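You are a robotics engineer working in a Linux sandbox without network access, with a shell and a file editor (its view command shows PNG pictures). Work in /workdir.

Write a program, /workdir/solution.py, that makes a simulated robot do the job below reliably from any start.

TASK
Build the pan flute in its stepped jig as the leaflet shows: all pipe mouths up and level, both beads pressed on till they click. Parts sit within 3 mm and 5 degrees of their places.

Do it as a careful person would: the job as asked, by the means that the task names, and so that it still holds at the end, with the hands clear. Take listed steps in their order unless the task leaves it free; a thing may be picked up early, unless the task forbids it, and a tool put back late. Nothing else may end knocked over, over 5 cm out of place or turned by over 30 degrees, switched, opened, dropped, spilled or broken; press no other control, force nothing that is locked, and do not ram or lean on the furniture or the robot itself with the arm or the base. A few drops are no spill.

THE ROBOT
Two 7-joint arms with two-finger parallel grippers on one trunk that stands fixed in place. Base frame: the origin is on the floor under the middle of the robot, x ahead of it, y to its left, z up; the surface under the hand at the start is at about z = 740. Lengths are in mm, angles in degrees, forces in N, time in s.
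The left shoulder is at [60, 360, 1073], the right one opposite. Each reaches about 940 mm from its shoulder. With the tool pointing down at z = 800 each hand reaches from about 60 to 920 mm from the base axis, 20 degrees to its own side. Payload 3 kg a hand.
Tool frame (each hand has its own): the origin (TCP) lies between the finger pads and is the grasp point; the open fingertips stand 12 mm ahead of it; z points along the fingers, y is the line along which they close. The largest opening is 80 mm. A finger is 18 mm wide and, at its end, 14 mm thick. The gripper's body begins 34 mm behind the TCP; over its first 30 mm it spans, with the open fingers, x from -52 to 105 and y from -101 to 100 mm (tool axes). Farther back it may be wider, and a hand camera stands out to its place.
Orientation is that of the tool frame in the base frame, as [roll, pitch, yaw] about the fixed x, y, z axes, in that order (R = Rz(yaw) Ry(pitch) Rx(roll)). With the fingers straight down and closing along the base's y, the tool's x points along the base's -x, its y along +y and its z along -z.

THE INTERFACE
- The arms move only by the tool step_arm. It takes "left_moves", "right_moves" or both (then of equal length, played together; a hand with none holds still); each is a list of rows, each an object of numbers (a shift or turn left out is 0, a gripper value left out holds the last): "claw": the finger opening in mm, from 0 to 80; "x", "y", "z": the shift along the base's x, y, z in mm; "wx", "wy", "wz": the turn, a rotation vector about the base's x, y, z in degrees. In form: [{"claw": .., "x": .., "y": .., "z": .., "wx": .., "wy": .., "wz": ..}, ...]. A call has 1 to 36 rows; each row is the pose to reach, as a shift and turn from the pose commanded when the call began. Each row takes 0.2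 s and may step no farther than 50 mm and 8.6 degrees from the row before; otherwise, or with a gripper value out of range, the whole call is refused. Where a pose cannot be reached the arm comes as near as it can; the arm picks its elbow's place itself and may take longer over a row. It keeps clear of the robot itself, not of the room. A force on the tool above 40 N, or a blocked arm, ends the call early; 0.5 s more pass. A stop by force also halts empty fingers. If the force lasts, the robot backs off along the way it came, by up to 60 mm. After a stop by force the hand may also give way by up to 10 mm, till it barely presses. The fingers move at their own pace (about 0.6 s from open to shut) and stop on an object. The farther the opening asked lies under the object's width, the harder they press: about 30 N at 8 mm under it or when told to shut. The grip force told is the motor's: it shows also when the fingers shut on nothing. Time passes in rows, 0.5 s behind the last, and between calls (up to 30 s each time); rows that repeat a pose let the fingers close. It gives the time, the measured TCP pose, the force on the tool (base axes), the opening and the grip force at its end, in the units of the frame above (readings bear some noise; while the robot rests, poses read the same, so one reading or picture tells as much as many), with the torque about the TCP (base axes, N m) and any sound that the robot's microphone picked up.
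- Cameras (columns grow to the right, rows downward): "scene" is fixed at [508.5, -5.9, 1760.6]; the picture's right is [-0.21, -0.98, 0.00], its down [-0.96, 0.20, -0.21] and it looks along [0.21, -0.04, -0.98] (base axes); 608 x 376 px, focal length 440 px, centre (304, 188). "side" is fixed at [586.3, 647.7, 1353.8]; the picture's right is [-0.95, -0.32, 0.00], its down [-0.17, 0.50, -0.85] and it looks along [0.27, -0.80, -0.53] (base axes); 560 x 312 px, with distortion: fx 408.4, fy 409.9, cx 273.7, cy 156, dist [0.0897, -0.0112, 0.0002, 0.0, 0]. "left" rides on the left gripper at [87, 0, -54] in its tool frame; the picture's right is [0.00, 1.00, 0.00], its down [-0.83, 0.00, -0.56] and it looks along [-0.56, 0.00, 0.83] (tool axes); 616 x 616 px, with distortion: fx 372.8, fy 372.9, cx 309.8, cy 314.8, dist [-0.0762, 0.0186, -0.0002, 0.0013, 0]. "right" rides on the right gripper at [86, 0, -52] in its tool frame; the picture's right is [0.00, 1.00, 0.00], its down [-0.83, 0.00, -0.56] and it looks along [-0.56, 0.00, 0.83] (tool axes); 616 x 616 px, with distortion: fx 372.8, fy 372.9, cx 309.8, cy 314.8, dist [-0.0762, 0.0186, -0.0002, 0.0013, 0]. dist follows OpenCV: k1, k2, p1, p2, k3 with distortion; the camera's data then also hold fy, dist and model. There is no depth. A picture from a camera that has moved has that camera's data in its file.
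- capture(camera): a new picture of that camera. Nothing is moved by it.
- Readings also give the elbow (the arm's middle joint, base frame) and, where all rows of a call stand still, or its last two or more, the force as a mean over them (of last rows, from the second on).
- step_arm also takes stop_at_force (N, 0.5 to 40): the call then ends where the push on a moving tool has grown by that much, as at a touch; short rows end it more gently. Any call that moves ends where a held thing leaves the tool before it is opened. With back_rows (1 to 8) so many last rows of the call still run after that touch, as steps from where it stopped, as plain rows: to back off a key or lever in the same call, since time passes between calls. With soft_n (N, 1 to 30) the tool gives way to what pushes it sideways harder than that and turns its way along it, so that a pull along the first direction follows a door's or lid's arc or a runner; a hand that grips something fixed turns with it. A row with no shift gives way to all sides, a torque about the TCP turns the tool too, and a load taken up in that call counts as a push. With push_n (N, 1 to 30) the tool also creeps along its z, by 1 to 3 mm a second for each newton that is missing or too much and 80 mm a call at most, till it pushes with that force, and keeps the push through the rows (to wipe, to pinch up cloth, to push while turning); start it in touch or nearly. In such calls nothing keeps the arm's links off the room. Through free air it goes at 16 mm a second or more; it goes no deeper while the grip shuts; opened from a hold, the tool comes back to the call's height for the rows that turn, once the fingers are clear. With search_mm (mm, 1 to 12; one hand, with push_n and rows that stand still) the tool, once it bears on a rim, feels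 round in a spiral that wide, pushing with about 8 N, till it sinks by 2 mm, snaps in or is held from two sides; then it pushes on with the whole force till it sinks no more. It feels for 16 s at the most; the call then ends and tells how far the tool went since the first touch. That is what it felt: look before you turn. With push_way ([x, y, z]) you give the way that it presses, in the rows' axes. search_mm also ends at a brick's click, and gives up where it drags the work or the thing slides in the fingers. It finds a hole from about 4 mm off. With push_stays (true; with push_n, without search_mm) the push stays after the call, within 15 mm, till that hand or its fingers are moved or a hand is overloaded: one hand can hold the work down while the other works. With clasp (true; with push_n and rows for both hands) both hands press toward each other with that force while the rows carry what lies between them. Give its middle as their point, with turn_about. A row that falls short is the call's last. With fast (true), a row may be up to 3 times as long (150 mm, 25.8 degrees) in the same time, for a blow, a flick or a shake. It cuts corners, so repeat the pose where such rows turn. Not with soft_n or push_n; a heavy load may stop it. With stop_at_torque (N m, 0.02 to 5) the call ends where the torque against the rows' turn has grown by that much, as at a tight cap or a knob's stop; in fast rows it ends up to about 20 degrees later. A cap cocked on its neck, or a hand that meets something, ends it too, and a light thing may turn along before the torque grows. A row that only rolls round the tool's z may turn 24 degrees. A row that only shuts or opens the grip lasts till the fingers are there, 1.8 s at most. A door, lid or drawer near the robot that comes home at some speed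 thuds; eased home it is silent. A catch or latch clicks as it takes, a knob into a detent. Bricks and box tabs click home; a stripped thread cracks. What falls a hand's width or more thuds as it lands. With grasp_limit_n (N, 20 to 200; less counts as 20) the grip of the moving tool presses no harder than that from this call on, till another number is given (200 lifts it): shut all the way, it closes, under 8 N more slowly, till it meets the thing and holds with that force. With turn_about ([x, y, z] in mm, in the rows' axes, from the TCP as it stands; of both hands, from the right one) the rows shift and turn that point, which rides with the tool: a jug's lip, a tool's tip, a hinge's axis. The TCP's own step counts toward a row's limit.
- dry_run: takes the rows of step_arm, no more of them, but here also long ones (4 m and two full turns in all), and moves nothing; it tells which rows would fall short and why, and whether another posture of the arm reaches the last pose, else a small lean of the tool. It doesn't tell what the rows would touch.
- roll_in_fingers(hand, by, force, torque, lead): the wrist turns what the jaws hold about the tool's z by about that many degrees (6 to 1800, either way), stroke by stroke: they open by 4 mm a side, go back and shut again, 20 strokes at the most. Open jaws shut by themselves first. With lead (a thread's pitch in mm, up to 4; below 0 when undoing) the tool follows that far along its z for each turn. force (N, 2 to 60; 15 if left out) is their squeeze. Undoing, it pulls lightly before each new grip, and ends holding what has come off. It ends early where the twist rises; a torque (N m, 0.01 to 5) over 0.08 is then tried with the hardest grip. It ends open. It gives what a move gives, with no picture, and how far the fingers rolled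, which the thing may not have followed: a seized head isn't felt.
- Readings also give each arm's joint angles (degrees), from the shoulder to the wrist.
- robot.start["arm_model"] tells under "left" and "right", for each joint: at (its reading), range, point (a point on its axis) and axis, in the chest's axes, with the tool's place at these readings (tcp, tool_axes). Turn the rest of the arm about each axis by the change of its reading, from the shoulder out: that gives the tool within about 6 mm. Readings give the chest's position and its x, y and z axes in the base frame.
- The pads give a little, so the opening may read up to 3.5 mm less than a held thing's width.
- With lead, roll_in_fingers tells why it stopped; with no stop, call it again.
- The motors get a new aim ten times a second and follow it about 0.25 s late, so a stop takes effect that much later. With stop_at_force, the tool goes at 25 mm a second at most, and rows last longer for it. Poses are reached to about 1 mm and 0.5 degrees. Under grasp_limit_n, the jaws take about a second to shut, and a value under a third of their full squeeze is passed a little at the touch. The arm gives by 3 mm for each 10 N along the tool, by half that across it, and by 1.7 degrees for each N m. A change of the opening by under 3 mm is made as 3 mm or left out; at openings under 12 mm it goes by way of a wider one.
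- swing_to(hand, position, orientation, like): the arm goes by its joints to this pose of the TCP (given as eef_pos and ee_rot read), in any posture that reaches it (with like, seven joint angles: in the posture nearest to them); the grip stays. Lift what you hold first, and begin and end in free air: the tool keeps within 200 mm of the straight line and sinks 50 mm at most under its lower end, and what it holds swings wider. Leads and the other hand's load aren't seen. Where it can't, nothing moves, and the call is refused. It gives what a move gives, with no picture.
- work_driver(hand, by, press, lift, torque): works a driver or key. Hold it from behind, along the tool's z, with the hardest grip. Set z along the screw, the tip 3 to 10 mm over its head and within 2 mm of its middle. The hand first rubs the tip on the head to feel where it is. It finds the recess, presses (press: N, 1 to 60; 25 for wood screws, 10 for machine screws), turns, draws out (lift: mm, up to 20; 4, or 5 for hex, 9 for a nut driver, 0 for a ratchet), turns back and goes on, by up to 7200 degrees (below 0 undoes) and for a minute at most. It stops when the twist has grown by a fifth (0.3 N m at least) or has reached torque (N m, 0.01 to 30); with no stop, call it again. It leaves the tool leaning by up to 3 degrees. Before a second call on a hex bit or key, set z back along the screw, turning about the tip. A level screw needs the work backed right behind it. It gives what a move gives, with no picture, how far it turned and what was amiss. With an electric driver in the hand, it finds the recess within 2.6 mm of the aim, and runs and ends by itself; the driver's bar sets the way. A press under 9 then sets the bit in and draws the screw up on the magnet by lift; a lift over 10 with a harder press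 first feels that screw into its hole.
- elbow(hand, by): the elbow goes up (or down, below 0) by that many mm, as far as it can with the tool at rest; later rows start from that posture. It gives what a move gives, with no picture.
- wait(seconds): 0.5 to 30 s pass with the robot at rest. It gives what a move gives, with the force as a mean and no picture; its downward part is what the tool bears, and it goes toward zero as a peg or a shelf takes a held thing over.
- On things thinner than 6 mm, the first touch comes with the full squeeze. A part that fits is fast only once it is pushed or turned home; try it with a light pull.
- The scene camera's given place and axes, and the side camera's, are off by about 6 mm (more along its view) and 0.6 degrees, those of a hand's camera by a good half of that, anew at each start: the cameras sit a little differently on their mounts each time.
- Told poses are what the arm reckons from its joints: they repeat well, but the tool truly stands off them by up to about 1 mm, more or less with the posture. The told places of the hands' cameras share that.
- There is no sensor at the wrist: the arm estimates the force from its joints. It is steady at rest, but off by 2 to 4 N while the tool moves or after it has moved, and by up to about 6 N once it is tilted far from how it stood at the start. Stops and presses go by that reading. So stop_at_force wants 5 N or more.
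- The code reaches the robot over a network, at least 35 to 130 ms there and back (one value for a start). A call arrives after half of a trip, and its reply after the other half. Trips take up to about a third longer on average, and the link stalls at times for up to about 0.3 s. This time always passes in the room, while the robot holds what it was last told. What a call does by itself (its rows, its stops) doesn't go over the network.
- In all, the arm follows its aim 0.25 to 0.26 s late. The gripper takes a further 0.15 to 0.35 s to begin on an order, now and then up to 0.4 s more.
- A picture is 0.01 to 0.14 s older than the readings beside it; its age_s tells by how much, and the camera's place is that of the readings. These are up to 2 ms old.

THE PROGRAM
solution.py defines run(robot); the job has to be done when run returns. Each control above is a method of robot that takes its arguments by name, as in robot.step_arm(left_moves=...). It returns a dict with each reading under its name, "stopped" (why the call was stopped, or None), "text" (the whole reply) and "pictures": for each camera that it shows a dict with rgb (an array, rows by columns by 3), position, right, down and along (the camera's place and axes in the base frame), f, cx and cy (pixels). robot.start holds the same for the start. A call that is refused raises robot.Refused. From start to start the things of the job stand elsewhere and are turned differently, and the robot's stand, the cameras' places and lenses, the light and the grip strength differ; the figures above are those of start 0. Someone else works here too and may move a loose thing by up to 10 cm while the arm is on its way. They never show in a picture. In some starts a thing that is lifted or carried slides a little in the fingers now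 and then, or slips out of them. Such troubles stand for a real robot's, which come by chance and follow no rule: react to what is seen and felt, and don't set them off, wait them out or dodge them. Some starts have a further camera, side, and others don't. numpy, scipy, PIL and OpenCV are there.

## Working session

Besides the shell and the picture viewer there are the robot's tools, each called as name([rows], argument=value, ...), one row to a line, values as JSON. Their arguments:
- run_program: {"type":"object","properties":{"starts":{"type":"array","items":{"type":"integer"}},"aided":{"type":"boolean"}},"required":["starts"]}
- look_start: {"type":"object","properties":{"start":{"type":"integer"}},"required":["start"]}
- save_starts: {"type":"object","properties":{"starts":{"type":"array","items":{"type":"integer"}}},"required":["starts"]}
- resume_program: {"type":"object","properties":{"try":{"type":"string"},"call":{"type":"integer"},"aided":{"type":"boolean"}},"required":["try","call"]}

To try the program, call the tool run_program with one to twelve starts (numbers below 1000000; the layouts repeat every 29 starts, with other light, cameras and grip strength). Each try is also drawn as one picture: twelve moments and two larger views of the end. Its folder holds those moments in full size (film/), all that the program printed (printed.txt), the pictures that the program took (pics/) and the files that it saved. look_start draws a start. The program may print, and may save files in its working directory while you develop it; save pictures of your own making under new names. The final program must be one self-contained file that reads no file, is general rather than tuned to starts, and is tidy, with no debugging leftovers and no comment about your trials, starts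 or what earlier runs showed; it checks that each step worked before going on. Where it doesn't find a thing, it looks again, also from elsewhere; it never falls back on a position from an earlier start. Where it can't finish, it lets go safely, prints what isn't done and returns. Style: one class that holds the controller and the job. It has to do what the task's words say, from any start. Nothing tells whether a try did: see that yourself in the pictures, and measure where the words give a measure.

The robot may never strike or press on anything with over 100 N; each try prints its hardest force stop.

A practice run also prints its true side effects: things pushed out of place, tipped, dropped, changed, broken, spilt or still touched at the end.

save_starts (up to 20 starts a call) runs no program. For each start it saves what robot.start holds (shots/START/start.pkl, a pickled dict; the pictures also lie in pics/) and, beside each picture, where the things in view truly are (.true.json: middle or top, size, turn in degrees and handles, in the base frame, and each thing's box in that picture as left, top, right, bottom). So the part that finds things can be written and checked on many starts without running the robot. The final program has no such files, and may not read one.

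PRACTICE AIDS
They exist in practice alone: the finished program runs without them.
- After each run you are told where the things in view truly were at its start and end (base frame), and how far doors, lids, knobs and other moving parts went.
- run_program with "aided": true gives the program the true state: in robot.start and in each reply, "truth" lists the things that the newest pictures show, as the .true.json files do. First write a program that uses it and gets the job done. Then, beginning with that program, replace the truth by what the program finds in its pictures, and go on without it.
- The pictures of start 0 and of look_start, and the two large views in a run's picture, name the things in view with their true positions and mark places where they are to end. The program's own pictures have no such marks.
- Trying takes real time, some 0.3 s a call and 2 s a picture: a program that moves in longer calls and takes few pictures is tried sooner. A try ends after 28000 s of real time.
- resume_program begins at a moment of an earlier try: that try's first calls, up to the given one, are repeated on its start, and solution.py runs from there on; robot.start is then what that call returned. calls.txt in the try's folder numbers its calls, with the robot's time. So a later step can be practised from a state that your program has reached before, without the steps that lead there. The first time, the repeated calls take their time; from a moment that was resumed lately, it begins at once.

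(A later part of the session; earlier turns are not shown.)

```bash
cd /workdir; cat dev/src/00_head.py dev/src/10_geometry.py dev/src/20_shapes.py dev/src/30_edges.py
```

```text
"""Builds the pan flute in its stepped jig, in the order of the leaflet. Lengths are in mm, angles in degrees."""
from collections import namedtuple
from contextlib import suppress
from functools import lru_cache
from types import SimpleNamespace

import cv2
import numpy as np
from scipy.optimize import least_squares
from scipy.spatial.transform import Rotation

Solid = namedtuple('Solid', 'pose half round')

TABLE = 740.0
UP = np.array([0.0, 0.0, 1.0])
PIPE_LENGTHS = (135, 120, 107, 100, 90, 80, 71)
PIPE_COLOURS = ('red', 'orange', 'yellow', 'green', 'teal', 'blue', 'purple')
HOLES = np.arange(-3, 4) * 21.0
PEGS = (-90.0, 90.0)
POST = 92.0          # the jig's posts, above the table
STEP_TOP = 161.0     # a step's top plus the length of its pipe
MOUTH = 155.0        # the mouths of the seated pipes, above the table
BAR, COLLAR, PIN, BEAD, RACK = 14.0, 30.0, 54.0, 17.0, 35.0
SPARE = 9            # how much wider than a part the fingers open
HOVER = 55.0         # the hand's height over a grasp, before and after it
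RUN_UP, STROKE = 8.0, 30.0     # a push on a bead: before the touch, and after it
CELL = 5.0           # the grid of the table's map
EASY, HARD = 5.0, 9.0     # costs of a grasp
SLACK = np.array([0.5, 0.5, 0.5, 0.25, 0.25, 0.25])     # between a commanded and a reached pose
EDGE_NOISE = 1.0     # pixels
UNSEEN = 0.25        # the likeness to any colour of a point that no picture shows
REST = np.array([0.0, 10.0, 0.0, 110.0, 0.0, 60.0, 0.0])
STRETCHED = 33.0     # the elbow joint at the edge of reach
ARM_SPAN, WRIST_BACK, WRIST_SIDE = 718.0, 207.0, 88.0   # shoulder to wrist; wrist behind and beside the tool's origin
CALIBRATION_VIEWS = ((0, -20, 420), (80, 0, 420), (120, -30, 380), (0, 20, 480), (-75, -10, 400))   # yaw, tilt, distance

# Colours against the table's, as logarithms: brightness, red over green, blue over green; then their spreads.
COLOURS = {
    'table': (-0.08, 0.01, 0, 0.35, 0.06, 0.07),
    'dark': (-1.6, 0, 0, 0.6, 0.3, 0.35),
    'maple': (0.42, -0.2, 0.22, 0.3, 0.06, 0.07),
    'walnut': (-0.65, 0.14, 0.11, 0.3, 0.09, 0.08),
    'ebony': (-0.9, -0.2, 0.3, 0.55, 0.07, 0.07),
    'ivory': (0.58, -0.25, 0.31, 0.2, 0.05, 0.05),
    'paper': (0.4, -0.24, 0.29, 0.3, 0.05, 0.06),
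    'pink': (0.3, 0.04, 0.38, 0.3, 0.09, 0.07),
    'cane': (0.13, -0.11, 0.01, 0.25, 0.06, 0.08),
    'red': (-0.9, 0.82, 0.07, 0.35, 0.22, 0.1),
    'orange': (-0.47, 0.37, -0.25, 0.3, 0.14, 0.09),
    'yellow': (-0.31, 0.01, -0.42, 0.35, 0.07, 0.09),
    'green': (-1.09, -0.6, -0.19, 0.45, 0.22, 0.1),
    'teal': (-0.77, -0.77, 0.21, 0.4, 0.28, 0.12),
    'blue': (-0.93, -0.44, 0.74, 0.45, 0.2, 0.3),
    'purple': (-1.6, 0.21, 0.66, 0.6, 0.14, 0.3),
}


# ---------------------------------------------------------------- poses and solids

def frame(position=(0, 0, 0), axes=None):
    pose = np.eye(4)
    pose[:3, 3] = position
    if axes is not None:
        pose[:3, :3] = axes
    return pose


def turn(axis, degrees):
    return frame(axes=Rotation.from_euler(axis, degrees, degrees=True).as_matrix())


def shift(x=0.0, y=0.0, z=0.0):
    return frame((x, y, z))


def inverse(pose):
    return frame(-pose[:3, :3].T @ pose[:3, 3], pose[:3, :3].T)


def place(pose, points):
    return np.asarray(points, float) @ pose[:3, :3].T + pose[:3, 3]


def from_twist(twist):
    """Pose from a shift in mm and a rotation vector in degrees."""
    return frame(twist[:3], Rotation.from_rotvec(twist[3:], degrees=True).as_matrix())


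def to_twist(pose):
    return np.r_[pose[:3, 3], Rotation.from_matrix(pose[:3, :3]).as_rotvec(degrees=True)]


def wrap(degrees):
    return (degrees + 180.0) % 360.0 - 180.0


def heading(pose):
    return np.degrees(np.arctan2(pose[1, 0], pose[0, 0]))


def lean(poses):
    """The angle between a pose's z axis and the vertical."""
    return np.degrees(np.arccos(np.clip(poses[..., 2, 2], -1, 1)))


def unit(vectors):
    return vectors / np.maximum(np.linalg.norm(vectors, axis=-1, keepdims=True), 1e-9)


def box(x0, x1, y0, y1, z0, z1, pose=np.eye(4)):
    low, high = np.array([x0, y0, z0], float), np.array([x1, y1, z1], float)
    return Solid(pose @ frame((low + high) / 2), abs(high - low) / 2, False)


def rod(x, y, radius, z0, z1, pose=np.eye(4)):
    return Solid(pose @ shift(x, y, (z0 + z1) / 2), np.array([radius, radius, abs(z1 - z0) / 2]), True)


def moved(solids, pose):
    return [Solid(pose @ s.pose, s.half, s.round) for s in solids]


def distance_to(solids, points):
    """Signed distance from each point to the nearest solid."""
    best = np.full(points.shape[:-1], 1e4)
    for s in solids:
        local = np.abs((points - s.pose[:3, 3]) @ s.pose[:3, :3])
        x, y, z = np.moveaxis(local, -1, 0)
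        parts = ([np.hypot(x, y) - s.half[0]] if s.round else [x - s.half[0], y - s.half[1]]) + [z - s.half[2]]
        outside = np.sqrt(sum(np.maximum(p, 0) ** 2 for p in parts))
        best = np.minimum(best, outside + np.minimum(np.maximum.reduce(parts), 0))
    return best


def hidden(solids, points, eye):
    """Tells for each point whether a solid lies between it and the eye."""
    blocked = np.zeros(len(points), bool)
    for s in solids:
        start = (eye - s.pose[:3, 3]) @ s.pose[:3, :3]
        way = (points - eye) @ s.pose[:3, :3] + 1e-9
        near, far = np.zeros(len(points)), np.ones(len(points))
        for k in (2,) if s.round else (0, 1, 2):
            a, b = (-s.half[k] - start[k]) / way[:, k], (s.half[k] - start[k]) / way[:, k]
            near, far = np.maximum(near, np.minimum(a, b)), np.minimum(far, np.maximum(a, b))
        if s.round:
            square = way[:, 0] ** 2 + way[:, 1] ** 2
            middle = -(way[:, :2] @ start[:2]) / square
            span = np.sqrt(np.maximum(middle ** 2 - (start[:2] @ start[:2] - s.half[0] ** 2) / square, 0))
            near, far = np.maximum(near, middle - span), np.minimum(far, middle + span)
        blocked |= near < far
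    return blocked


def skin(solids, spacing):
    """Points spread over the surfaces of the solids."""
    points = []
    for s in solids:
        x, y, z = (np.linspace(-h, h, int(np.ceil(2 * h / spacing)) + 1) for h in s.half)
        grid = np.stack(np.meshgrid(x, y, z, indexing='ij'), -1).reshape(-1, 3)
        if s.round:
            angle = np.linspace(0, 2 * np.pi, max(8, int(2 * np.pi * s.half[0] / spacing)), endpoint=False)
            wall = np.array([[s.half[0] * np.cos(a), s.half[0] * np.sin(a), h] for a in angle for h in z])
            grid = np.r_[wall, grid[(np.hypot(*grid[:, :2].T) < s.half[0]) & (abs(grid[:, 2]) > s.half[2] - 1e-6)]]
        else:
            grid = grid[(abs(grid) > s.half - 1e-6).any(1)]
        points.append(place(s.pose, grid))
    return np.concatenate(points)


# ---------------------------------------------------------------- the shapes of the things
# A shape has solids, edge samples, flanks (round walls along z) and marks (points of known colour; side marks
# are those that hold when it lies on its side).
# An edge sample is a row of: point, tangent, a step into free air, and a direction with the least
# cosine between it and the line of sight at which the edge shows.

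def line(start, end, out, facing=UP, least=-2.0, spacing=4.0):
    start, end = np.array(start, float), np.array(end, float)
    count = max(2, int(np.linalg.norm(end - start) / spacing))
    points = start + ((np.arange(count) + 0.7) / (count + 0.4))[:, None] * (end - start)
    return np.c_[points, np.tile(np.r_[unit(end - start), 0.6 * np.array(out), facing, least], (count, 1))]


def rectangle(x0, x1, y0, y1, z, rise=1, spacing=4.0):
    return np.concatenate([line((x0, y, z), (x1, y, z), (0, s, rise), spacing=spacing) for y, s in ((y0, -1), (y1, 1))]
                          + [line((x, y0, z), (x, y1, z), (s, 0, rise), spacing=spacing) for x, s in ((x0, -1), (x1, 1))])


def circle(x, y, z, radius, step=(0.6, 0.6), facing=(0, 1), least=-2.0, count=20):
    """step and facing are given as (outward, upward)."""
    angle = (np.arange(count) + 0.5) * 2 * np.pi / count
    out = np.c_[np.cos(angle), np.sin(angle), np.zeros(count)]
    return np.c_[(x, y, z) + radius * out, np.cross(UP, out), step[0] * out + step[1] * UP,
                 unit(facing[0] * out + facing[1] * UP), np.full(count, least)]


def bore(x, z, radius, chamfer, up=1, count=20):
    """The rim of a chamfered hole: the chamfer's inner edge, or its outer one where that hides it."""
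    return np.r_[circle(x, 0, z - up * chamfer, radius, (0, up * (chamfer + 0.5)), (-1, up), 0.05, count),
                 circle(x, 0, z, radius + chamfer, (0, up * 0.5), (1, -up), 0.05, count)]


def spots(xs, ys, zs):
    return np.array([(x, y, z) for x in xs for y in ys for z in zs], float)


def ring(radius, z, count=8):
    return circle(0, 0, z, radius, count=count)[:, :3]


def make_shape(solids, edges, marks, flanks=(), spacing=3.0, side_marks=()):
    return SimpleNamespace(solids=solids, edges=np.concatenate(edges), marks=marks, flanks=flanks, spacing=spacing,
                           side_marks=side_marks, middle=solids[0].pose[:3, 3])


def joined(shapes, poses):
    """One shape made of several upright ones."""
    edges = [np.c_[place(pose, shape.edges[:, :3]), shape.edges[:, 3:12] @ np.kron(np.eye(3), pose[:3, :3].T), shape.edges[:, 12]]
             for shape, pose in zip(shapes, poses)]
    flanks = [(*place(pose, (x, y, (z0 + z1) / 2))[:2], radius, z0 + pose[2, 3], z1 + pose[2, 3])
              for shape, pose in zip(shapes, poses) for x, y, radius, z0, z1 in shape.flanks]
    return make_shape([s for shape, pose in zip(shapes, poses) for s in moved(shape.solids, pose)], edges, [], flanks)


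def jig_shape():
    """x runs from the longest pipe to the shortest; the origin is on the table."""
    solids = [box(-124, 124, -44.5, 44.5, 0, 12)]
    edges = [rectangle(-124, 124, -44.5, 44.5, 12, spacing=6)]
    for x, length in zip(HOLES, PIPE_LENGTHS):
        top = STEP_TOP - length
        solids.append(box(x - 10.5, x + 10.5, -16, 16, 12, top))
        edges += [rectangle(x - 10.5, x + 10.5, -16, 16, top), bore(x, top, 8.65, 0.9, count=14)]
    for s in (-1, 1):
        solids += [box(s * 78, s * 111.7, -20.8, 20.8, 12, POST), box(s * 104.5, s * 111.7, -20.8, 20.8, POST, POST + 5)]
        edges += [line((s * 78, -20.8, POST), (s * 78, 20.8, POST), (-s, 0, 1)),
                  line((s * 111.7, -20.8, POST), (s * 111.7, 20.8, POST), (s, 0, 0)),
                  line((s * 104.5, -14.6, POST), (s * 104.5, 14.6, POST), (-s, 0, 1)),
                  line((s * 104.5, -14.6, POST + 5), (s * 104.5, 14.6, POST + 5), (-s, 0, 1), (s, 0, 0), 0.05)]
        for t in (-1, 1):
            solids.append(box(s * 84.5, s * 104.5, t * 14.6, t * 20.8, POST, POST + 5))
            edges += [line((s * 78, t * 20.8, POST), (s * 111.7, t * 20.8, POST), (0, t, 0)),
                      line((s * 84.5, t * 14.6, POST), (s * 104.5, t * 14.6, POST), (0, -t, 1)),
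                      line((s * 84.5, t * 14.6, POST + 5), (s * 104.5, t * 14.6, POST + 5), (0, -t, 1), (0, t, 0), 0.05),
                      circle(s * 116, t * 36, 12.5, 3.3, count=10)]
            edges += [line((s * x, t * 20.8, 12), (s * x, t * 20.8, POST), (s * o, t, 0), spacing=6)
                      for x, o in ((78, -1), (111.7, 1))]
    steps = np.concatenate([spots([x], (-12, 12), [STEP_TOP - n]) for x, n in zip(HOLES, PIPE_LENGTHS)])
    rim = np.linspace(-110, 110, 9)
    marks = [('maple', 1.0, steps), ('maple', 0.6, spots((-95, -84, 84, 95), (-8, 8), [POST])),
             ('walnut', 1.0, spots(rim, (-38, 38), [12])),
             ('walnut', 0.4, np.r_[spots((-108, 108), (-12, 0, 12), [POST + 5]), spots((-95, 95), (-18, 18), [POST + 5])]),
             ('walnut', -0.5, np.r_[spots(rim, (-60, 60), [0]), spots((-138, 138), (-30, 0, 30), [0])])]
    return make_shape(solids, edges, marks)


def bar_shape(pegged):
    solids = [box(-104, 104, -14, 14, 0, BAR)]
    edges = [rectangle(-104, 104, -14, 14, BAR), rectangle(-104, 104, -14, 14, 0, -1, 6)]
    edges += [line((s * 104, t * 14, 0), (s * 104, t * 14, BAR), (s, t, 0)) for s in (-1, 1) for t in (-1, 1)]
    edges += [bore(x, z, 8.55, 1.35, up) for x in HOLES for z, up in ((BAR, 1), (0, -1))]
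    flanks = []
    for x in PEGS:
        if pegged:
            solids += [rod(x, 0, 6.5, BAR, COLLAR), rod(x, 0, 3.5, COLLAR, PIN)]
            flanks += [(x, 0, 6.5, BAR + 1.3, COLLAR - 1.3), (x, 0, 3.5, COLLAR, PIN - 1)]
            edges += [circle(x, 0, z, 6.5, count=14) for z in (BAR + 1.3, COLLAR - 1.3)]
            edges += [circle(x, 0, COLLAR, 5.2, (0, 0.6), count=12), circle(x, 0, PIN, 2.5, (0, 0.6), count=10)]
        else:
            edges += [bore(x, z, 4.1, 1.3, up, 14) for z, up in ((BAR, 1), (0, -1))]
    colour, along = 'ebony' if pegged else 'ivory', np.linspace(-94.5, 94.5, 10)
    marks = [(colour, 1.0, np.r_[spots(along, (-10, 10), [BAR]), spots((-100, 100), [0], [BAR])]),
             (colour, -0.6, spots(along, (-27, 27), [7])), (colour, -0.4, spots((-117, 117), (-8, 0, 8), [7])),
             ('dark', 0.4, spots(HOLES, [0], [BAR]))]
    if pegged:
        marks.append((colour, -0.3, spots(PEGS, [0], [COLLAR - 4])))
    side_marks = [(colour, 1.0, spots(along, (4, 12), [7])), (colour, -0.6, spots(along, [0], (-24, 38))),
                  (colour, -0.4, spots((-117, 117), (-8, 8), [7]))]
    return make_shape(solids, edges, marks, flanks, side_marks=side_marks)


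def pipe_shape(length, colour):
    edges = [circle(0, 0, length, 7.14, count=24), circle(0, 0, length, 5.66, (0, 0.6), count=24)]
    edges += [circle(0, 0, z, 8, (0.6, 0), count=30) for z in (3.3, 8.2, length - 8.06)]
    marks = [(colour, 1.0, spots([0], [0], np.linspace(length - 38, length - 20, 4))),
             ('cane', 0.6, ring(6.5, length)), ('dark', 0.4, spots([0], [0], [length]))]
    along = np.linspace(14, length - 14, 7)
    side_marks = [(colour, 1.0, spots((-3, 3), [0], along)), (colour, -0.5, spots((-18, 18), [0], along)),
                  (colour, -0.3, spots([0], [0], (-8, length + 8)))]
    return make_shape([rod(0, 0, 8, 0, length)], edges, marks, [(0, 0, 8, 3.3, length - 1)], 4.0, side_marks)


def bead_shape():
    edges = [circle(0, 0, BEAD, 6, (0, 0.6), count=24), circle(0, 0, 12.9, 9.45, (0.6, 0.3), count=28),
             circle(0, 0, 2.8, 9.45, (0.6, -0.6), (-1, 0.6), 0, 28), circle(0, 0, 0, 8.1, (0.6, -0.6), (1, -0.6), 0, 28)]
    marks = [('pink', 1.0, np.r_[ring(5, 14, 6), [(0, 0, 14)]]), ('pink', -1.0, ring(18, 10, 10))]
    return make_shape([rod(0, 0, 9.45, 2.8, 12.9), rod(0, 0, 7.5, 0, 14.7), rod(0, 0, 6, 0, BEAD)], edges, marks,
                      [(0, 0, 9.45, 2.8, 12.9)], 2.0)


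def rack_shape():
    edges = [rectangle(-98, 98, -44, 44, RACK, spacing=6), rectangle(-98, 98, -44, 44, 0, 0, 6)]
    along = np.linspace(-90, 90, 8)
    marks = [('walnut', 1.0, spots(along, (-37, -12, 12, 37), [RACK])),
             ('table', 0.6, spots(along, (-64, 64), [10])), ('table', 0.3, spots((-118, 118), (-30, 0, 30), [10]))]
    return make_shape([box(-98, 98, -44, 44, 0, RACK)], edges, marks)


def leaflet_shape():
    """A tent whose printed face leans back toward +y."""
    face = shift(0, -98, 0) @ turn('x', -29)
    corners = place(face, [(-210, 0, 0), (210, 0, 0), (210, 0, 303), (-210, 0, 303)])
    edges = [line(a, b, (0, -4, 4), spacing=10) for a, b in zip(corners, np.roll(corners, 1, 0))]
    across = np.linspace(-195, 195, 9)
    marks = [('paper', 1.0, place(face, spots(across, [0], (12, 40, 120, 220)))),
             ('table', 0.6, spots(across, [-114], [0])),
             ('paper', -0.4, place(face, spots((-226, 226), [0], (12, 40, 120))))]
    solids = [box(-210, 210, 0, 40, 0, 303, face), box(-210, 210, 0, 96, 0, 150), box(-210, 210, 45, 96, 0, 265)]
    return make_shape(solids, edges, marks)


def hand_solids(gap):
    """The two fingers, then the gripper's body and what rides on it, in the tool frame."""
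    solids = []
    for s in (-1, 1):
        g = gap / 2
        solids += [box(-9, 9, s * g, s * (g + 14.5), -7, 12), box(-10, 10, s * (g + 6), s * (g + 21), -15, -7),
                   box(-11, 11, s * (g + 10), s * (g + 27.5), -34, -15)]
    return solids + [box(-21, 21, -101, 101, -60, -34), box(-29, 29, -104, 104, -104, -60), box(-52, -28, -18, 18, -83, -45),
                     box(-14, 14, -18, 18, -13, 13, shift(88, 0, -66) @ turn('y', -34)), box(20, 85, -8, 8, -100, -72),
                     box(-38, 38, -100, 100, -150, -104), rod(0, 0, 47, -290, -104)]


# ---------------------------------------------------------------- fitting shapes to pictures

NUDGES = [from_twist(0.01 * axis) for axis in np.eye(6)]


def make_view(picture):
    """A picture with its lens, its told place and its gradients."""
    axes = Rotation.from_matrix(np.array([picture['right'], picture['down'], picture['along']]).T).as_matrix()
    rgb = np.asarray(picture['rgb'], np.float32)
    smooth = cv2.GaussianBlur(rgb, (0, 0), 0.7)
    return SimpleNamespace(
        rgb=rgb, pose=frame(picture['position'], axes), solids=[], tint=None,
        focal=np.array([picture['f'], picture.get('fy', picture['f'])]),
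        centre=np.array([picture['cx'], picture['cy']]), dist=np.array(picture.get('dist', np.zeros(5)), float),
        along_u=cv2.Scharr(smooth, -1, 1, 0, scale=1 / 32), along_v=cv2.Scharr(smooth, -1, 0, 1, scale=1 / 32))


def project(view, points):
    """Pixels of points in the base frame; those behind or far beside the camera land outside the picture."""
    local = (points - view.pose[:3, 3]) @ view.pose[:3, :3]
    x, y = local[..., 0] / np.maximum(local[..., 2], 1e-3), local[..., 1] / np.maximum(local[..., 2], 1e-3)
    r2 = np.minimum(x * x + y * y, 2.5)
    k1, k2, p1, p2, k3 = view.dist
    radial = 1 + r2 * (k1 + r2 * (k2 + r2 * k3))
    bent = np.stack([x * radial + 2 * p1 * x * y + p2 * (r2 + 2 * x * x),
                     y * radial + p1 * (r2 + 2 * y * y) + 2 * p2 * x * y], -1)
    return np.where((r2 < 2.5)[..., None], bent * view.focal + view.centre, -1e3)


def in_picture(view, pixels, border=4):
    return ((pixels > border) & (pixels < np.array(view.rgb.shape[1::-1]) - 1 - border)).all(-1)


def sample(image, pixels):
    return cv2.remap(image, pixels.astype(np.float32), None, cv2.INTER_LINEAR, borderMode=cv2.BORDER_REPLICATE)


def outline(shape, eye):
    """The shape's edge samples as seen from the eye (in the shape's frame), with the flanks of its round parts."""
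    rows = [shape.edges]
    for x, y, radius, z0, z1 in shape.flanks:
        way = eye[:2] - (x, y)
        if np.hypot(*way) > 1.3 * radius:
            for side in (-1, 1):
                angle = np.arctan2(way[1], way[0]) + side * np.arccos(radius / np.hypot(*way))
                out = np.array([np.cos(angle), np.sin(angle), 0])
                foot = (x, y, 0) + radius * out
                rows.append(line(foot + (0, 0, z0), foot + (0, 0, z1), out, spacing=shape.spacing))
    edges = np.concatenate(rows)
    sight = unit(eye - edges[:, :3])
    return edges[(sight * edges[:, 9:12]).sum(1) >= edges[:, 12]]


def edge_evidence(view, shape, pose, pivot, others, spread):
    """Looks across each visible edge of the shape for steps in colour, as far as the pose may be off."""
    eye = view.pose[:3, 3]
    edges = outline(shape, place(inverse(pose), eye))
    points = place(pose, edges[:, :3])
    pixels = project(view, points)
    tangent = project(view, place(pose, edges[:, :3] + 0.1 * edges[:, 3:6])) - pixels
    seen = in_picture(view, pixels) & (np.linalg.norm(tangent, axis=1) > 5 / np.linalg.norm(points - eye, axis=1))
    seen[seen] = ~hidden(moved(shape.solids, pose) + others + view.solids,
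                         place(pose, edges[seen, :3] + edges[seen, 6:9]), eye)
    if seen.sum() < 4:
        return None
    edges, pixels, tangent = edges[seen], pixels[seen], unit(tangent[seen])
    normal = tangent[:, ::-1] * (1, -1)
    nudged = np.stack([place(pose @ pivot @ step @ inverse(pivot), edges[:, :3]) for step in NUDGES], 1)
    slope = ((project(view, nudged) - pixels[:, None]) * normal[:, None]).sum(2) / 0.01
    reach = int(np.clip(2.5 * np.linalg.norm(slope * spread, axis=1).max() + 4, 5, 60))
    steps = np.arange(-reach, reach + 0.25, 0.5)
    track = pixels[:, None] + steps[None, :, None] * normal[:, None]
    du, dv = (sum(sample(g, track + k * tangent[:, None]) for k in (-1.2, 0, 1.2)) / 3 for g in (view.along_u, view.along_v))
    across = np.linalg.norm(du * normal[:, :1, None] + dv * normal[:, 1:, None], axis=2)
    askew = np.linalg.norm(du * tangent[:, :1, None] + dv * tangent[:, 1:, None], axis=2)
    before, here, after = across[:, :-2], across[:, 1:-1], across[:, 2:]
    clean = np.maximum(here - 1.5 * askew[:, 1:-1] - 1.5, 0)
    strength = np.where((here > before) & (here >= after) & in_picture(view, track[:, 1:-1], 2), clean / (clean + 9), 0)
    offset = steps[1:-1] + 0.25 * (after - before) / np.maximum(2 * here - before - after, 1e-6)
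    best = np.argsort(-strength, axis=1)[:, :8]
    pad = ((0, 0), (0, 8 - best.shape[1]))
    return SimpleNamespace(slope=slope, pixels=pixels, normal=normal, edges=edges,
                           offset=np.pad(np.take_along_axis(offset, best, 1), pad),
                           strength=np.pad(np.take_along_axis(strength, best, 1), pad))


def settle(evidence, twist, prior, spread, widths):
    """Pulls the edges onto the nearest colour steps. Gives the twist, its score and its information matrix."""
    slope, offset, strength = evidence
    for width in widths:
        miss = offset - (slope @ twist)[:, None]
        pull = strength * np.exp(-0.5 * (miss / width) ** 2)
        total = pull.sum(1)
        weight = total / (total + 0.15) * strength.max(1) / (EDGE_NOISE ** 2 + 0.3 * width ** 2)
        information = slope.T @ (slope * weight[:, None])
        aim = (pull * miss).sum(1) / (total + 1e-9)
        twist = twist + np.linalg.solve(information + np.diag(spread ** -2.0),
                                        slope.T @ (weight * aim) + (prior - twist) / spread ** 2)
    return twist, pull.max(1).sum() - 0.5 * (((twist - prior) / spread) ** 2).sum(), information


def fit(views, shape, guess, spread, others=(), pivot=np.eye(4)):
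    """The pose near the guess at which the shape's edges match best. spread: mm and degrees in the pivot's frame."""
    spread, others, pose = np.array(spread, float), list(others), guess
    result = SimpleNamespace(pose=guess, support=0.0, count=0, information=np.zeros((6, 6)))
    for stage in range(3):
        found = [edge_evidence(v, shape, pose, pivot, others, spread * (stage == 0)) for v in views]
        found = [e for e in found if e is not None]
        if not found:
            return result
        evidence = [np.concatenate([getattr(e, key) for e in found]) for key in ('slope', 'offset', 'strength')]
        slope, offset, strength = evidence
        prior = to_twist(inverse(pose @ pivot) @ guess @ pivot)
        if stage == 0:
            width = np.clip(np.sqrt(((slope * spread) ** 2).sum(1).mean()) / 5, 1.0, 3.0)
            table = (strength[:, None] * np.exp(-0.5 * ((offset[:, None] - np.arange(-64, 65)[:, None]) / width) ** 2)).max(2)
            trials = np.r_[np.zeros((1, 6)), np.random.default_rng(0).normal(size=(3000, 6))] * spread
            scores = table[np.arange(len(slope)), np.clip(np.rint(trials @ slope.T).astype(int) + 64, 0, 128)].sum(1)
            starts, widths = trials[np.r_[0, np.argsort(-scores)[:10]]], np.geomspace(1.3 * width, 0.9, 8)
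        else:
            starts, widths = np.zeros((1, 6)), np.geomspace(1.2, 0.7, 5)
        twist, _, information = max((settle(evidence, t, prior, spread, widths) for t in starts), key=lambda r: r[1])
        pose = pose @ pivot @ from_twist(twist) @ inverse(pivot)
    hit = (strength * (abs(offset - (slope @ twist)[:, None]) < 1.2)).max(1)
    return SimpleNamespace(pose=pose, support=float(np.minimum(hit / 0.35, 1).mean()), count=len(hit), information=information)
```

```bash
cd /workdir; cat dev/src/40_search.py dev/src/50_arm.py dev/src/60_parts.py
```

```text
# ---------------------------------------------------------------- searching pictures by colour

def log_colours(rgb):
    logs = np.log(rgb + 8.0)
    return np.stack([logs.mean(-1), logs[..., 0] - logs[..., 1], logs[..., 2] - logs[..., 1]], -1)


def tint(view):
    """The picture's colours against those of the table top in it."""
    if view.tint is None:
        colours = log_colours(cv2.GaussianBlur(view.rgb, (0, 0), 0.8))
        pixels = colours[::4, ::4].reshape(-1, 3)
        pixels = pixels[pixels[:, 0] > np.percentile(pixels[:, 0], 25)]
        wood = np.array([0.31, -0.36])
        for width in (0.12, 0.1, 0.08, 0.06, 0.05, 0.05):
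            weight = np.exp(-0.5 * (((pixels[:, 1:] - wood) / width) ** 2).sum(1)) + 1e-12
            wood = weight @ pixels[:, 1:] / weight.sum()
        view.tint = (colours - np.r_[weight @ pixels[:, 0] / weight.sum(), wood]).astype(np.float32)
    return view.tint


def likeness(colours, name):
    wanted = np.array(COLOURS[name], np.float32)
    return 1 / (1 + (((colours - wanted[:3]) / wanted[3:]) ** 2).sum(-1) / 6) ** 2


def resemblance(views, marks, pose, others):
    """How well the colours at the marks agree with a thing at this pose, up to 1."""
    score = 0.0
    for name, weight, points in marks:
        points, values = place(pose, points), []
        for view in views:
            pixels = project(view, points)
            seen = in_picture(view, pixels, 1) & ~hidden(others + view.solids, points, view.pose[:3, 3])
            values += list(likeness(sample(tint(view), pixels[None])[0], name)[seen])
        score += weight * (np.mean(values) if values else UNSEEN)
    return score / sum(weight for _, weight, _ in marks if weight > 0)


def colour_map(views, name, points, others):
    """The mean likeness to the colour at a grid of points, over the views that show them."""
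    total, count = 0.0, 0
    for view in views:
        pixels = project(view, points)
        seen = in_picture(view, pixels, 1)
        seen[seen] = ~hidden(others + view.solids, points[seen], view.pose[:3, 3])
        total, count = total + seen * likeness(sample(tint(view), pixels), name), count + seen
    return np.where(count > 0, total / np.maximum(count, 1), UNSEEN).astype(np.float32)


def table_grid(centre, cells, cell):
    steps = np.arange(-cells, cells + 1) * cell
    return np.stack(np.meshgrid(steps + centre[0], steps + centre[1], [TABLE], indexing='ij'), -1)[:, :, 0]


def search(views, rests, centre, radius, cell, others, count):
    """Slides each rest's marks over the table around the centre. Gives the best as (score, rest, place on the table)."""
    extent = int(max(np.hypot(*points[:, :2].T).max() for rest in rests for _, _, points in rest.marks) / cell) + 2
    ground = table_grid(centre, int(radius / cell) + extent, cell)
    inner = ground[extent:-extent, extent:-extent]
    layer = lru_cache(maxsize=None)(lambda name, z: colour_map(views, name, ground + z * UP, others))
    size, places = len(inner), []
    for rest in rests:
        best, best_yaw = np.full((size, size), -9.0, np.float32), np.zeros((size, size))
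        for yaw in rest.yaws:
            score = np.zeros((size, size), np.float32)
            for name, weight, points in rest.marks:
                for (i, j), z in zip(np.rint(place(turn('z', yaw), points)[:, :2] / cell).astype(int) + extent, points[:, 2]):
                    score += np.float32(weight / len(points)) * layer(name, round(z))[i:i + size, j:j + size]
            best_yaw[score > best] = yaw
            best = np.maximum(best, score)
        best /= sum(weight for _, weight, _ in rest.marks if weight > 0)
        for _ in range(count):
            at = np.unravel_index(best.argmax(), best.shape)
            places.append((float(best[at]), rest, frame(inner[at]) @ turn('z', best_yaw[at])))
            best[np.linalg.norm(inner - inner[at], axis=-1) < max(16, 0.5 * extent * cell)] = -9
    return sorted(places, key=lambda found: -found[0])[:count]


# ---------------------------------------------------------------- the arm's geometry

def tool_axes(yaw, tilt=0.0):
    """Fingers down, camera looking toward yaw; a positive tilt points the fingers that way too."""
    return turn('z', yaw) @ turn('y', -tilt) @ np.diag([-1.0, 1.0, -1.0, 1.0])


def slant(tools):
    """A cost for how far tool poses are from pointing straight down."""
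    return np.where(lean(tools) > 80, (180 - lean(tools)) / 30, np.inf)


def chain(arm, joints):
    """For rows of joint angles: each joint's point and axis, and the tool's pose."""
    axes, origin = np.tile(np.eye(3), (len(joints), 1, 1)), np.zeros((len(joints), 3))
    points, ways = [], []
    for k in range(7):
        points.append(axes @ arm.points[k] + origin)
        ways.append(axes @ arm.axes[k])
        cross = np.cross(np.eye(3), arm.axes[k])
        angle = np.radians(joints[:, k] - arm.at[k])[:, None, None]
        axes = axes @ (np.eye(3) + np.sin(angle) * cross + (1 - np.cos(angle)) * cross @ cross)
        origin = points[k] - axes @ arm.points[k]
    link = np.tile(np.eye(4), (len(joints), 1, 1))
    link[:, :3, :3], link[:, :3, 3] = axes, origin
    return np.stack(points, 1), np.stack(ways, 1), link @ arm.tool


def solve_joints(arm, poses):
    """Joint angles with the elbow up for each pose, and a cost of that posture (infinite where out of reach)."""
    poses = np.reshape(poses, (-1, 4, 4))
    joints = np.tile(REST, (len(poses), 1))
    out = poses[:, :2, 3] - arm.points[0][:2]
    joints[:, 0] = np.degrees(np.arctan2(out[:, 1], out[:, 0])) * arm.axes[0][2]
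    _, ways, tool = chain(arm, joints)
    spin = np.arctan2((np.cross(tool[:, :3, 1], poses[:, :3, 1]) * ways[:, 6]).sum(1), (tool[:, :3, 1] * poses[:, :3, 1]).sum(1))
    middle = arm.limits[6].mean()
    joints[:, 6] = middle + wrap(np.degrees(spin) - middle)
    for step in range(22):
        points, ways, tool = chain(arm, joints)
        error = np.c_[poses[:, :3, 3] - tool[:, :3, 3],
                      200 * Rotation.from_matrix(poses[:, :3, :3] @ tool[:, :3, :3].transpose(0, 2, 1)).as_rotvec()]
        jacobian = np.concatenate([np.cross(ways, tool[:, None, :3, 3] - points), 200 * ways], 2)
        drift = np.radians(REST - joints) * (0.1, 0, 0.3, 0, 0.1, 0, 0) * (step < 14)
        wanted = error - (drift[:, None] @ jacobian)[:, 0]
        damping = 4 + 0.05 * (error ** 2).sum(1)[:, None, None]
        change = jacobian @ np.linalg.solve(jacobian.transpose(0, 2, 1) @ jacobian + damping * np.eye(6), wanted[..., None])
        joints = joints + np.clip(np.degrees(change[..., 0] + drift), -20, 20)
        joints[:, 3] = np.maximum(joints[:, 3], STRETCHED)
    room = np.minimum(joints - arm.limits[:, 0], arm.limits[:, 1] - joints)
    room[:, 3] = arm.limits[3, 1] - joints[:, 3]
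    cost = (np.maximum(35 - room, 0) ** 2).sum(1) / 200 + np.maximum(62 - joints[:, 3], 0) ** 2 / 150
    cost += (joints[:, 4] / 80) ** 2 + ((joints[:, 6] - middle) / 250) ** 2
    return joints, np.where((np.linalg.norm(error, axis=1) < 0.5) & (room.min(1) > 6), cost, np.inf)


def link_points(arm, joints):
    """Points along the middle of the upper arm, the forearm and the wrist."""
    knots = chain(arm, joints[None])[0][0, [1, 3, 5, 6]]
    return np.concatenate([np.linspace(a, b, n) for a, b, n in zip(knots, knots[1:], (6, 10, 3))])


@lru_cache(maxsize=None)
def hand_skin(gap):
    """Points on the fingers, and on the rest of the hand."""
    solids = hand_solids(gap)
    return skin(solids[:6], 5.0), np.r_[skin(solids[6:-2], 11.0), skin(solids[-2:], 16.0)]


@lru_cache(maxsize=None)
def hand_corners(gap):
    return skin(hand_solids(gap), 300.0)


def bounds(solids):
    poses = np.array([s.pose for s in solids])
    return poses[:, :3, 3], (abs(poses[:, :3, :3]) @ np.array([s.half for s in solids])[..., None])[..., 0]


def gap_to(solids, points, far=30.0):
    """The least distance between the points and the solids, if under far."""
    if not solids:
        return far
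    middles, spans = bounds(solids)
    apart = np.maximum(middles - spans - points.max(0), points.min(0) - middles - spans).max(1)
    for k in np.argsort(apart):
        if apart[k] >= far:
            break
        near = points[(abs(points - middles[k]) < spans[k] + max(far, 0)).all(1)]
        if len(near):
            far = min(far, distance_to(solids[k:k + 1], near).min())
    return far


def stretch(arm, poses):
    """A lower limit to the cost of the posture for each tool pose, by how far the wrist is from the shoulder."""
    to_shoulder = arm.points[1] - poses[:, :3, 3] + WRIST_BACK * poses[:, :3, 2]
    along = (to_shoulder * poses[:, :3, 2]).sum(1)
    across = np.linalg.norm(np.cross(to_shoulder, poses[:, :3, 2]), axis=1)
    spare = ARM_SPAN - np.hypot(along, across - WRIST_SIDE)
    return np.where(spare > 0, 5 * np.maximum(1 - spare / 28, 0) ** 3, np.inf)


def sift(poses, gap, solids):
    """The indices of the tool poses in which the hand is not plainly in collision."""
    keep = np.flatnonzero((poses[:, 2, :3] @ hand_corners(gap).T).min(1) + poses[:, 2, 3] > TABLE + 1.2)
    if not len(keep):
        return keep
    points = np.r_[hand_corners(gap), hand_skin(gap)[1][::9]] @ poses[keep, :3, :3].transpose(0, 2, 1) + poses[keep, None, :3, 3]
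    middles, spans = bounds(solids)
    for k in np.flatnonzero((abs(middles - np.clip(middles, points.min((0, 1)), points.max((0, 1)))) < spans).all(1)):
        near = points[..., 2] < middles[k, 2] + spans[k, 2] + 1.8
        free = np.ones(near.shape, bool)
        free[near] = distance_to(solids[k:k + 1], points[near]) > 1.8
        keep, points = keep[free.all(1)], points[free.all(1)]
    return keep


def crowding(arm, pose, joints, gap, solids, load=None):
    """A cost for how near the hand, its load and the arm come to the solids and the table; infinite where they touch."""
    fingers, body = (place(pose, points) for points in hand_skin(gap))
    cost = 0.0
    for room, least, easy in ((lambda: gap_to(solids, fingers, 6), 1.8, 6),
                              (lambda: min(gap_to(solids, body, 14), body[:, 2].min() - TABLE), 3.5, 14),
                              (lambda: gap_to(solids, link_points(arm, joints), 100), 72, 100),
                              (lambda: 8 if load is None else gap_to(solids, place(pose, load), 8), 2.5, 8)):
        free = room()
        if free < least:
            return np.inf
        cost += 2 * ((easy - free) / (easy - least)) ** 2 * (free < easy)
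    return cost


def cheapest(arm, poses, costs, gap, solids, ways=(), bound=np.inf, load=None):
    """The cost and the index of the best pose that the arm reaches freely and can leave along each of the ways,
    if that cost is under the bound."""
    least, best = costs + stretch(arm, poses), None
    order = np.argsort(least)[:(least < bound).sum()]
    points = np.concatenate(hand_skin(gap) + (() if load is None else (load,)))
    steps = [step for way in ways for step in np.linspace(way, 0, int(np.linalg.norm(way) / 20) + 1, endpoint=False)]
    for first in range(0, len(order), 100):
        batch = order[first:first + 100]
        batch = batch[least[batch] < bound - 0.5 * (best is not None)]
        batch = batch[sift(poses[batch], gap, solids)]
        if len(batch):
            joints, posture = solve_joints(arm, np.concatenate([frame(way) @ poses[batch] for way in [0 * UP, *ways]]))
            totals = costs[batch] + posture.reshape(-1, len(batch)).max(0)
            for k in np.argsort(totals):
                if totals[k] >= bound:
                    break
                total = totals[k] + crowding(arm, poses[batch[k]], joints[k], gap, solids, load)
                if total < bound and all(gap_to(solids, place(poses[batch[k]], points) + step, 4) > 1.8 for step in steps):
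                    bound, best = total, batch[k]
    return (np.inf, None) if best is None else (bound, best)


def stroke(arm, start, end, speed):
    """Rows of joint angles that ease from one posture to another."""
    share = np.linspace(0, 1, 40)
    poses = chain(arm, start + share[:, None] * (end - start))[2]
    turned = np.degrees(Rotation.from_matrix(poses[1:, :3, :3] @ poses[:-1, :3, :3].transpose(0, 2, 1)).magnitude())
    effort = np.r_[0, np.cumsum(np.maximum(np.linalg.norm(np.diff(poses[:, :3, 3], axis=0), axis=1) / speed, turned / 8))]
    count = int(effort[-1]) + 3
    pace = np.minimum(np.minimum(np.arange(1, count + 1), np.arange(count, 0, -1)), 3)
    return start + np.interp(np.cumsum(pace) / pace.sum() * effort[-1], effort, share)[:, None] * (end - start)


def route(arm, start, goal, points, solids, speed):
    """Tool poses from the posture start to the goal that keep the points (tool frame) clear, or None."""
    def room(pose, joints):
        world = place(pose, points)
        return min(gap_to(solids, world), world[:, 2].min() - TABLE, gap_to(solids, link_points(arm, joints), 100) - 68)

    def raised(pose, height):
        back = unit((arm.points[0] - pose[:3, 3]) * (1, 1, 0))
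        poses = [frame(k * back + max(height - pose[2, 3], 0) * UP) @ pose for k in range(0, 240, 30)]
        joints, costs = solve_joints(arm, poses)
        return joints[np.argmin(costs + np.arange(len(poses)))]

    here, end = chain(arm, start[None])[2][0], solve_joints(arm, goal)[0][0]
    ends = [(here, room(here, start)), (goal, room(goal, end))]
    best, best_margin = None, -np.inf
    for lift in (None, 0, 40, 90, 150, 220, 300):
        vias = [] if lift is None else [raised(pose, max(here[2, 3], goal[2, 3]) + lift) for pose in (here, goal)]
        knots = [start] + vias + [end]
        path = np.concatenate([stroke(arm, a, b, speed) for a, b in zip(knots, knots[1:]) if abs(a - b).max() > 0.05] + [[end]])
        fine = np.linspace(np.r_[[start], path[:-1]], path, 4)[1:].reshape(-1, 7)
        margin = np.inf
        for pose, joints in zip(chain(arm, fine)[2], fine):
            wanted = min([25] + [free + 0.2 * np.linalg.norm(pose[:3, 3] - at[:3, 3]) for at, free in ends])
            free = room(pose, joints)
            margin = min(margin, free - wanted if free > min(3, wanted - 1.5) else -np.inf)
            if margin <= best_margin:
                break
        if margin > best_margin:
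            best, best_margin = path, margin
        if best_margin > -2.5:
            break
    return None if best is None else chain(arm, best)[2]


def make_arm(start, name):
    model = start['arm_model'][name]
    chest = frame(start['chest position'], np.array(start['chest axes']).T)
    tool = frame(model['tcp'], Rotation.from_matrix(np.array(model['tool_axes']).T).as_matrix())
    return SimpleNamespace(name=name, at=np.array(model['at']), limits=np.array(model['range']), tool=chest @ tool,
                           points=place(chest, model['point']), axes=unit(np.array(model['axis']) @ chest[:3, :3].T),
                           mount=np.eye(4), calibrated=False, parked=False, held=None, grip=None, anchor=None, width=0)


# ---------------------------------------------------------------- the parts and how they are held

def resting(shape, roll=0.0, pitch=0.0, base=0.0):
    """The pose of a shape tipped about x and y, with its middle over the origin and its lowest point at the base."""
    pose = turn('y', pitch) @ turn('x', roll) @ frame(-shape.middle)
    return shift(z=base - place(pose, skin(shape.solids, 3.0))[:, 2].min()) @ pose


def make_rest(pose, marks, yaws):
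    """A way that a thing may lie, with its marks above the table and the headings at which to search for it."""
    marks = [(name, weight, place(pose, points)) for name, weight, points in marks]
    if lean(pose) > 1:
        for _, _, points in marks:
            points[:, 2] = np.maximum(4 * np.round(points[:, 2] / 4), 0)
    return SimpleNamespace(pose=pose, marks=marks, yaws=yaws)


def make_thing(name, shape, rests, kind=None, alike=(), **more):
    """rests: the usual one first; alike: poses, in the thing's own frame, that its colours cannot tell from its own."""
    return SimpleNamespace(name=name, shape=shape, rests=rests, kind=kind, alike=list(alike), pose=None, lost=True, **more)


def make_fixture(name, shape, yaws):
    return make_thing(name, shape, [make_rest(np.eye(4), shape.marks, yaws)])


def make_hold(cost, pose, width, exact=True, rolls=(0,), reach=0.0):
    """A way to hold a part: the tool's pose in the part's frame. Only an exact hold will do for seating it.
    The tool may come rolled about a point between the pads, where the part rights itself as they close."""
    return SimpleNamespace(cost=cost, pose=pose, width=width, exact=exact, roll_costs=(np.array(rolls) / 6) ** 2,
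                           rolls=np.array([shift(z=reach) @ turn('x', roll) @ shift(z=-reach) for roll in rolls]))


def bar_holds(pegged):
    holds = []
    for tilt in range(-48, 49, 8):
        tips = 12 * np.cos(np.radians(tilt)) + 9 * abs(np.sin(np.radians(tilt))) + 2
        for x in (0, -21, 21, -42, 42, -58, 58, -78, 78, -96, 96):
            holds.append(make_hold(((x - 21) / 35) ** 2, shift(x, 0, tips) @ tool_axes(0, tilt), 28, abs(x) < 60))
        for x in (-31.5, 31.5, -73.5, 73.5):
            holds += [make_hold((x / 35) ** 2, shift(x, 8, 7) @ turn('x', -90) @ tool_axes(yaw, tilt), 14, False) for yaw in (0, 180)]
        if pegged:
            holds += [make_hold(3, shift(PEGS[1], 0, COLLAR + tips) @ tool_axes(yaw, tilt), 7, False) for yaw in range(0, 360, 15)]
    return holds


def round_holds(width, stations, pad_points, rolls=(0,)):
    """Holds across a round part, with a station (cost, height) of its axis at a point (cost, x, z) between the pads."""
    return [make_hold(cost + more, shift(z=height) @ tool_axes(0, tilt) @ shift(-x, 0, -z), width, True, rolls, z)
            for cost, height in stations for more, x, z in pad_points for tilt in range(-176, 177, 8)]


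def make_part(name, kind, shape, rests, alike, seat, entry, holds, stands):
    """seat: its place in the jig; entry: the height over that where it is free; stands: the ways to set it down."""
    turns = np.array([turn('z', angle) for angle in range(0, 360, 180 if kind == 'bar' else 10)])
    return make_thing(name, shape, rests, kind, alike, seat=seat, entry=entry, holds=holds, turns=turns,
                      stands=[resting(shape, roll) for roll in stands], misses=[], shut_in=False, clicked=False, done=False)


def end_for_end(shape):
    return frame(shape.middle) @ turn('y', 180) @ frame(-shape.middle)


def make_bar(name, pegged, height, entry):
    shape, half, whole = bar_shape(pegged), range(0, 180, 2), range(0, 360, 3)
    rests = [make_rest(shift(z=base), shape.marks, half) for base in (0, height)]
    rests += [make_rest(resting(shape, roll, pitch), shape.side_marks if roll > 45 else shape.marks, whole)
              for roll, pitch in [(90, 0), (25, 0), (65, 0)] + [(roll, pitch) for roll in (0, 90) for pitch in (9, 18, 28)]]
    return make_part(name, 'bar', shape, rests, [end_for_end(shape)] * pegged, shift(z=height), entry, bar_holds(pegged), (0, 90))


def make_pipe(x, length, colour):
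    shape, foot = pipe_shape(length, colour), MOUTH - length
    rests = [make_rest(shift(z=base), shape.marks, [0]) for base in (5, 0, foot)]
    rests += [make_rest(resting(shape, roll, 0, base), shape.side_marks, range(0, 180 if roll == 90 else 360, 4))
              for roll, base in [(90, base) for base in (0, RACK, POST + BAR)] + [(roll, 0) for roll in (82, 74, 66, 57, 48, 38, 26)]]
    stations = [(0, length - 16), (1.4, length - 9), (2.6, length - 3), (2, length - 30), (4, length / 2), (6, 16)]
    holds = round_holds(16, stations, [(0, 0, 0), (1.5, 0, 7), (2, -6, 8), (2, 6, 8)])
    return make_part(f'{colour} pipe', 'pipe', shape, rests, [end_for_end(shape)], shift(x, 0, foot), POST + BAR + 10 - foot,
                     holds, (0, 90))


def make_bead(name, x):
    shape, top = bead_shape(), POST + COLLAR + BAR
    rests = [make_rest(shift(z=base), shape.marks, [0]) for base in (0, 12, RACK, POST + BAR, top + 2)]
    alike = [resting(shape, 180)] + [turn('z', yaw) @ resting(shape, roll) for roll in (90, 130) for yaw in range(0, 360, 24)]
    pad_points = [(0, 0, 7), (0.5, -4, 7.5), (0.5, 4, 7.5), (1.2, -6, 8), (1.2, 6, 8), (3, 0, 11), (4, -5, 11), (4, 5, 11)]
    holds = round_holds(19, [(0, 8)], pad_points, (0, -5, 5, -10, 10))
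    return make_part(name, 'bead', shape, rests, alike, shift(x, 0, top), 22, holds, (0, 102))


def make_parts():
    """The parts in the leaflet's order."""
    return [make_bar('pegged bar', True, POST, 16), *map(make_pipe, HOLES, PIPE_LENGTHS, PIPE_COLOURS),
            make_bar('upper bar', False, POST + COLLAR, MOUTH + 10 - POST - COLLAR),
            *map(make_bead, ('first bead', 'second bead'), PEGS)]


def middle(thing, pose=None):
    return place(thing.pose if pose is None else pose, thing.shape.middle)


def refit(views, thing, guess, spread, others):
    """Fits a resting thing. spread: mm along the table and upward, and degrees of tipping."""
    along, upward, tipping = spread
    swing = np.degrees(along / max(thing.shape.solids[0].half))
    return fit(views, thing.shape, guess, (along, along, upward, tipping, tipping, swing), others,
               inverse(guess) @ frame(middle(thing, guess)))


def solve_mount(sightings, jig, jig_spread):
    """The hand camera's true place against its told one, and the jig's pose, from several sightings of the jig."""
    floor = np.diag(np.array([0.4, 0.4, 0.4, 0.08, 0.08, 0.08]) ** 2)
    weights = [np.linalg.cholesky(np.linalg.inv(np.linalg.inv(s.information + 1e-3 * np.eye(6)) + floor)).T for s in sightings]

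    def misses(x):
        mount, pose = from_twist(x[:6]), jig @ from_twist(x[6:])
        return np.concatenate([w @ to_twist(inverse(pose) @ s.told @ mount @ s.seen) for s, w in zip(sightings, weights)]
                              + [x[:6] / (4, 4, 5, 0.4, 0.4, 0.4), x[6:] / jig_spread])

    x = least_squares(misses, np.zeros(12), loss='soft_l1', f_scale=2.5).x
    return from_twist(x[:6]), jig @ from_twist(x[6:])


def upright(pose):
    """The pose set upright on the table."""
    return shift(pose[0, 3], pose[1, 3], TABLE) @ turn('z', heading(pose))


def offset(part, pose, wanted):
    """How far (mm) and by how much (degrees) the part at this pose is off the wanted one."""
    between = inverse(wanted) @ pose
    angle = max(lean(between), abs(wrap(2 * heading(between))) / 2 * (part.kind == 'bar'))
    return np.linalg.norm(middle(part, pose) - middle(part, wanted)), angle
```

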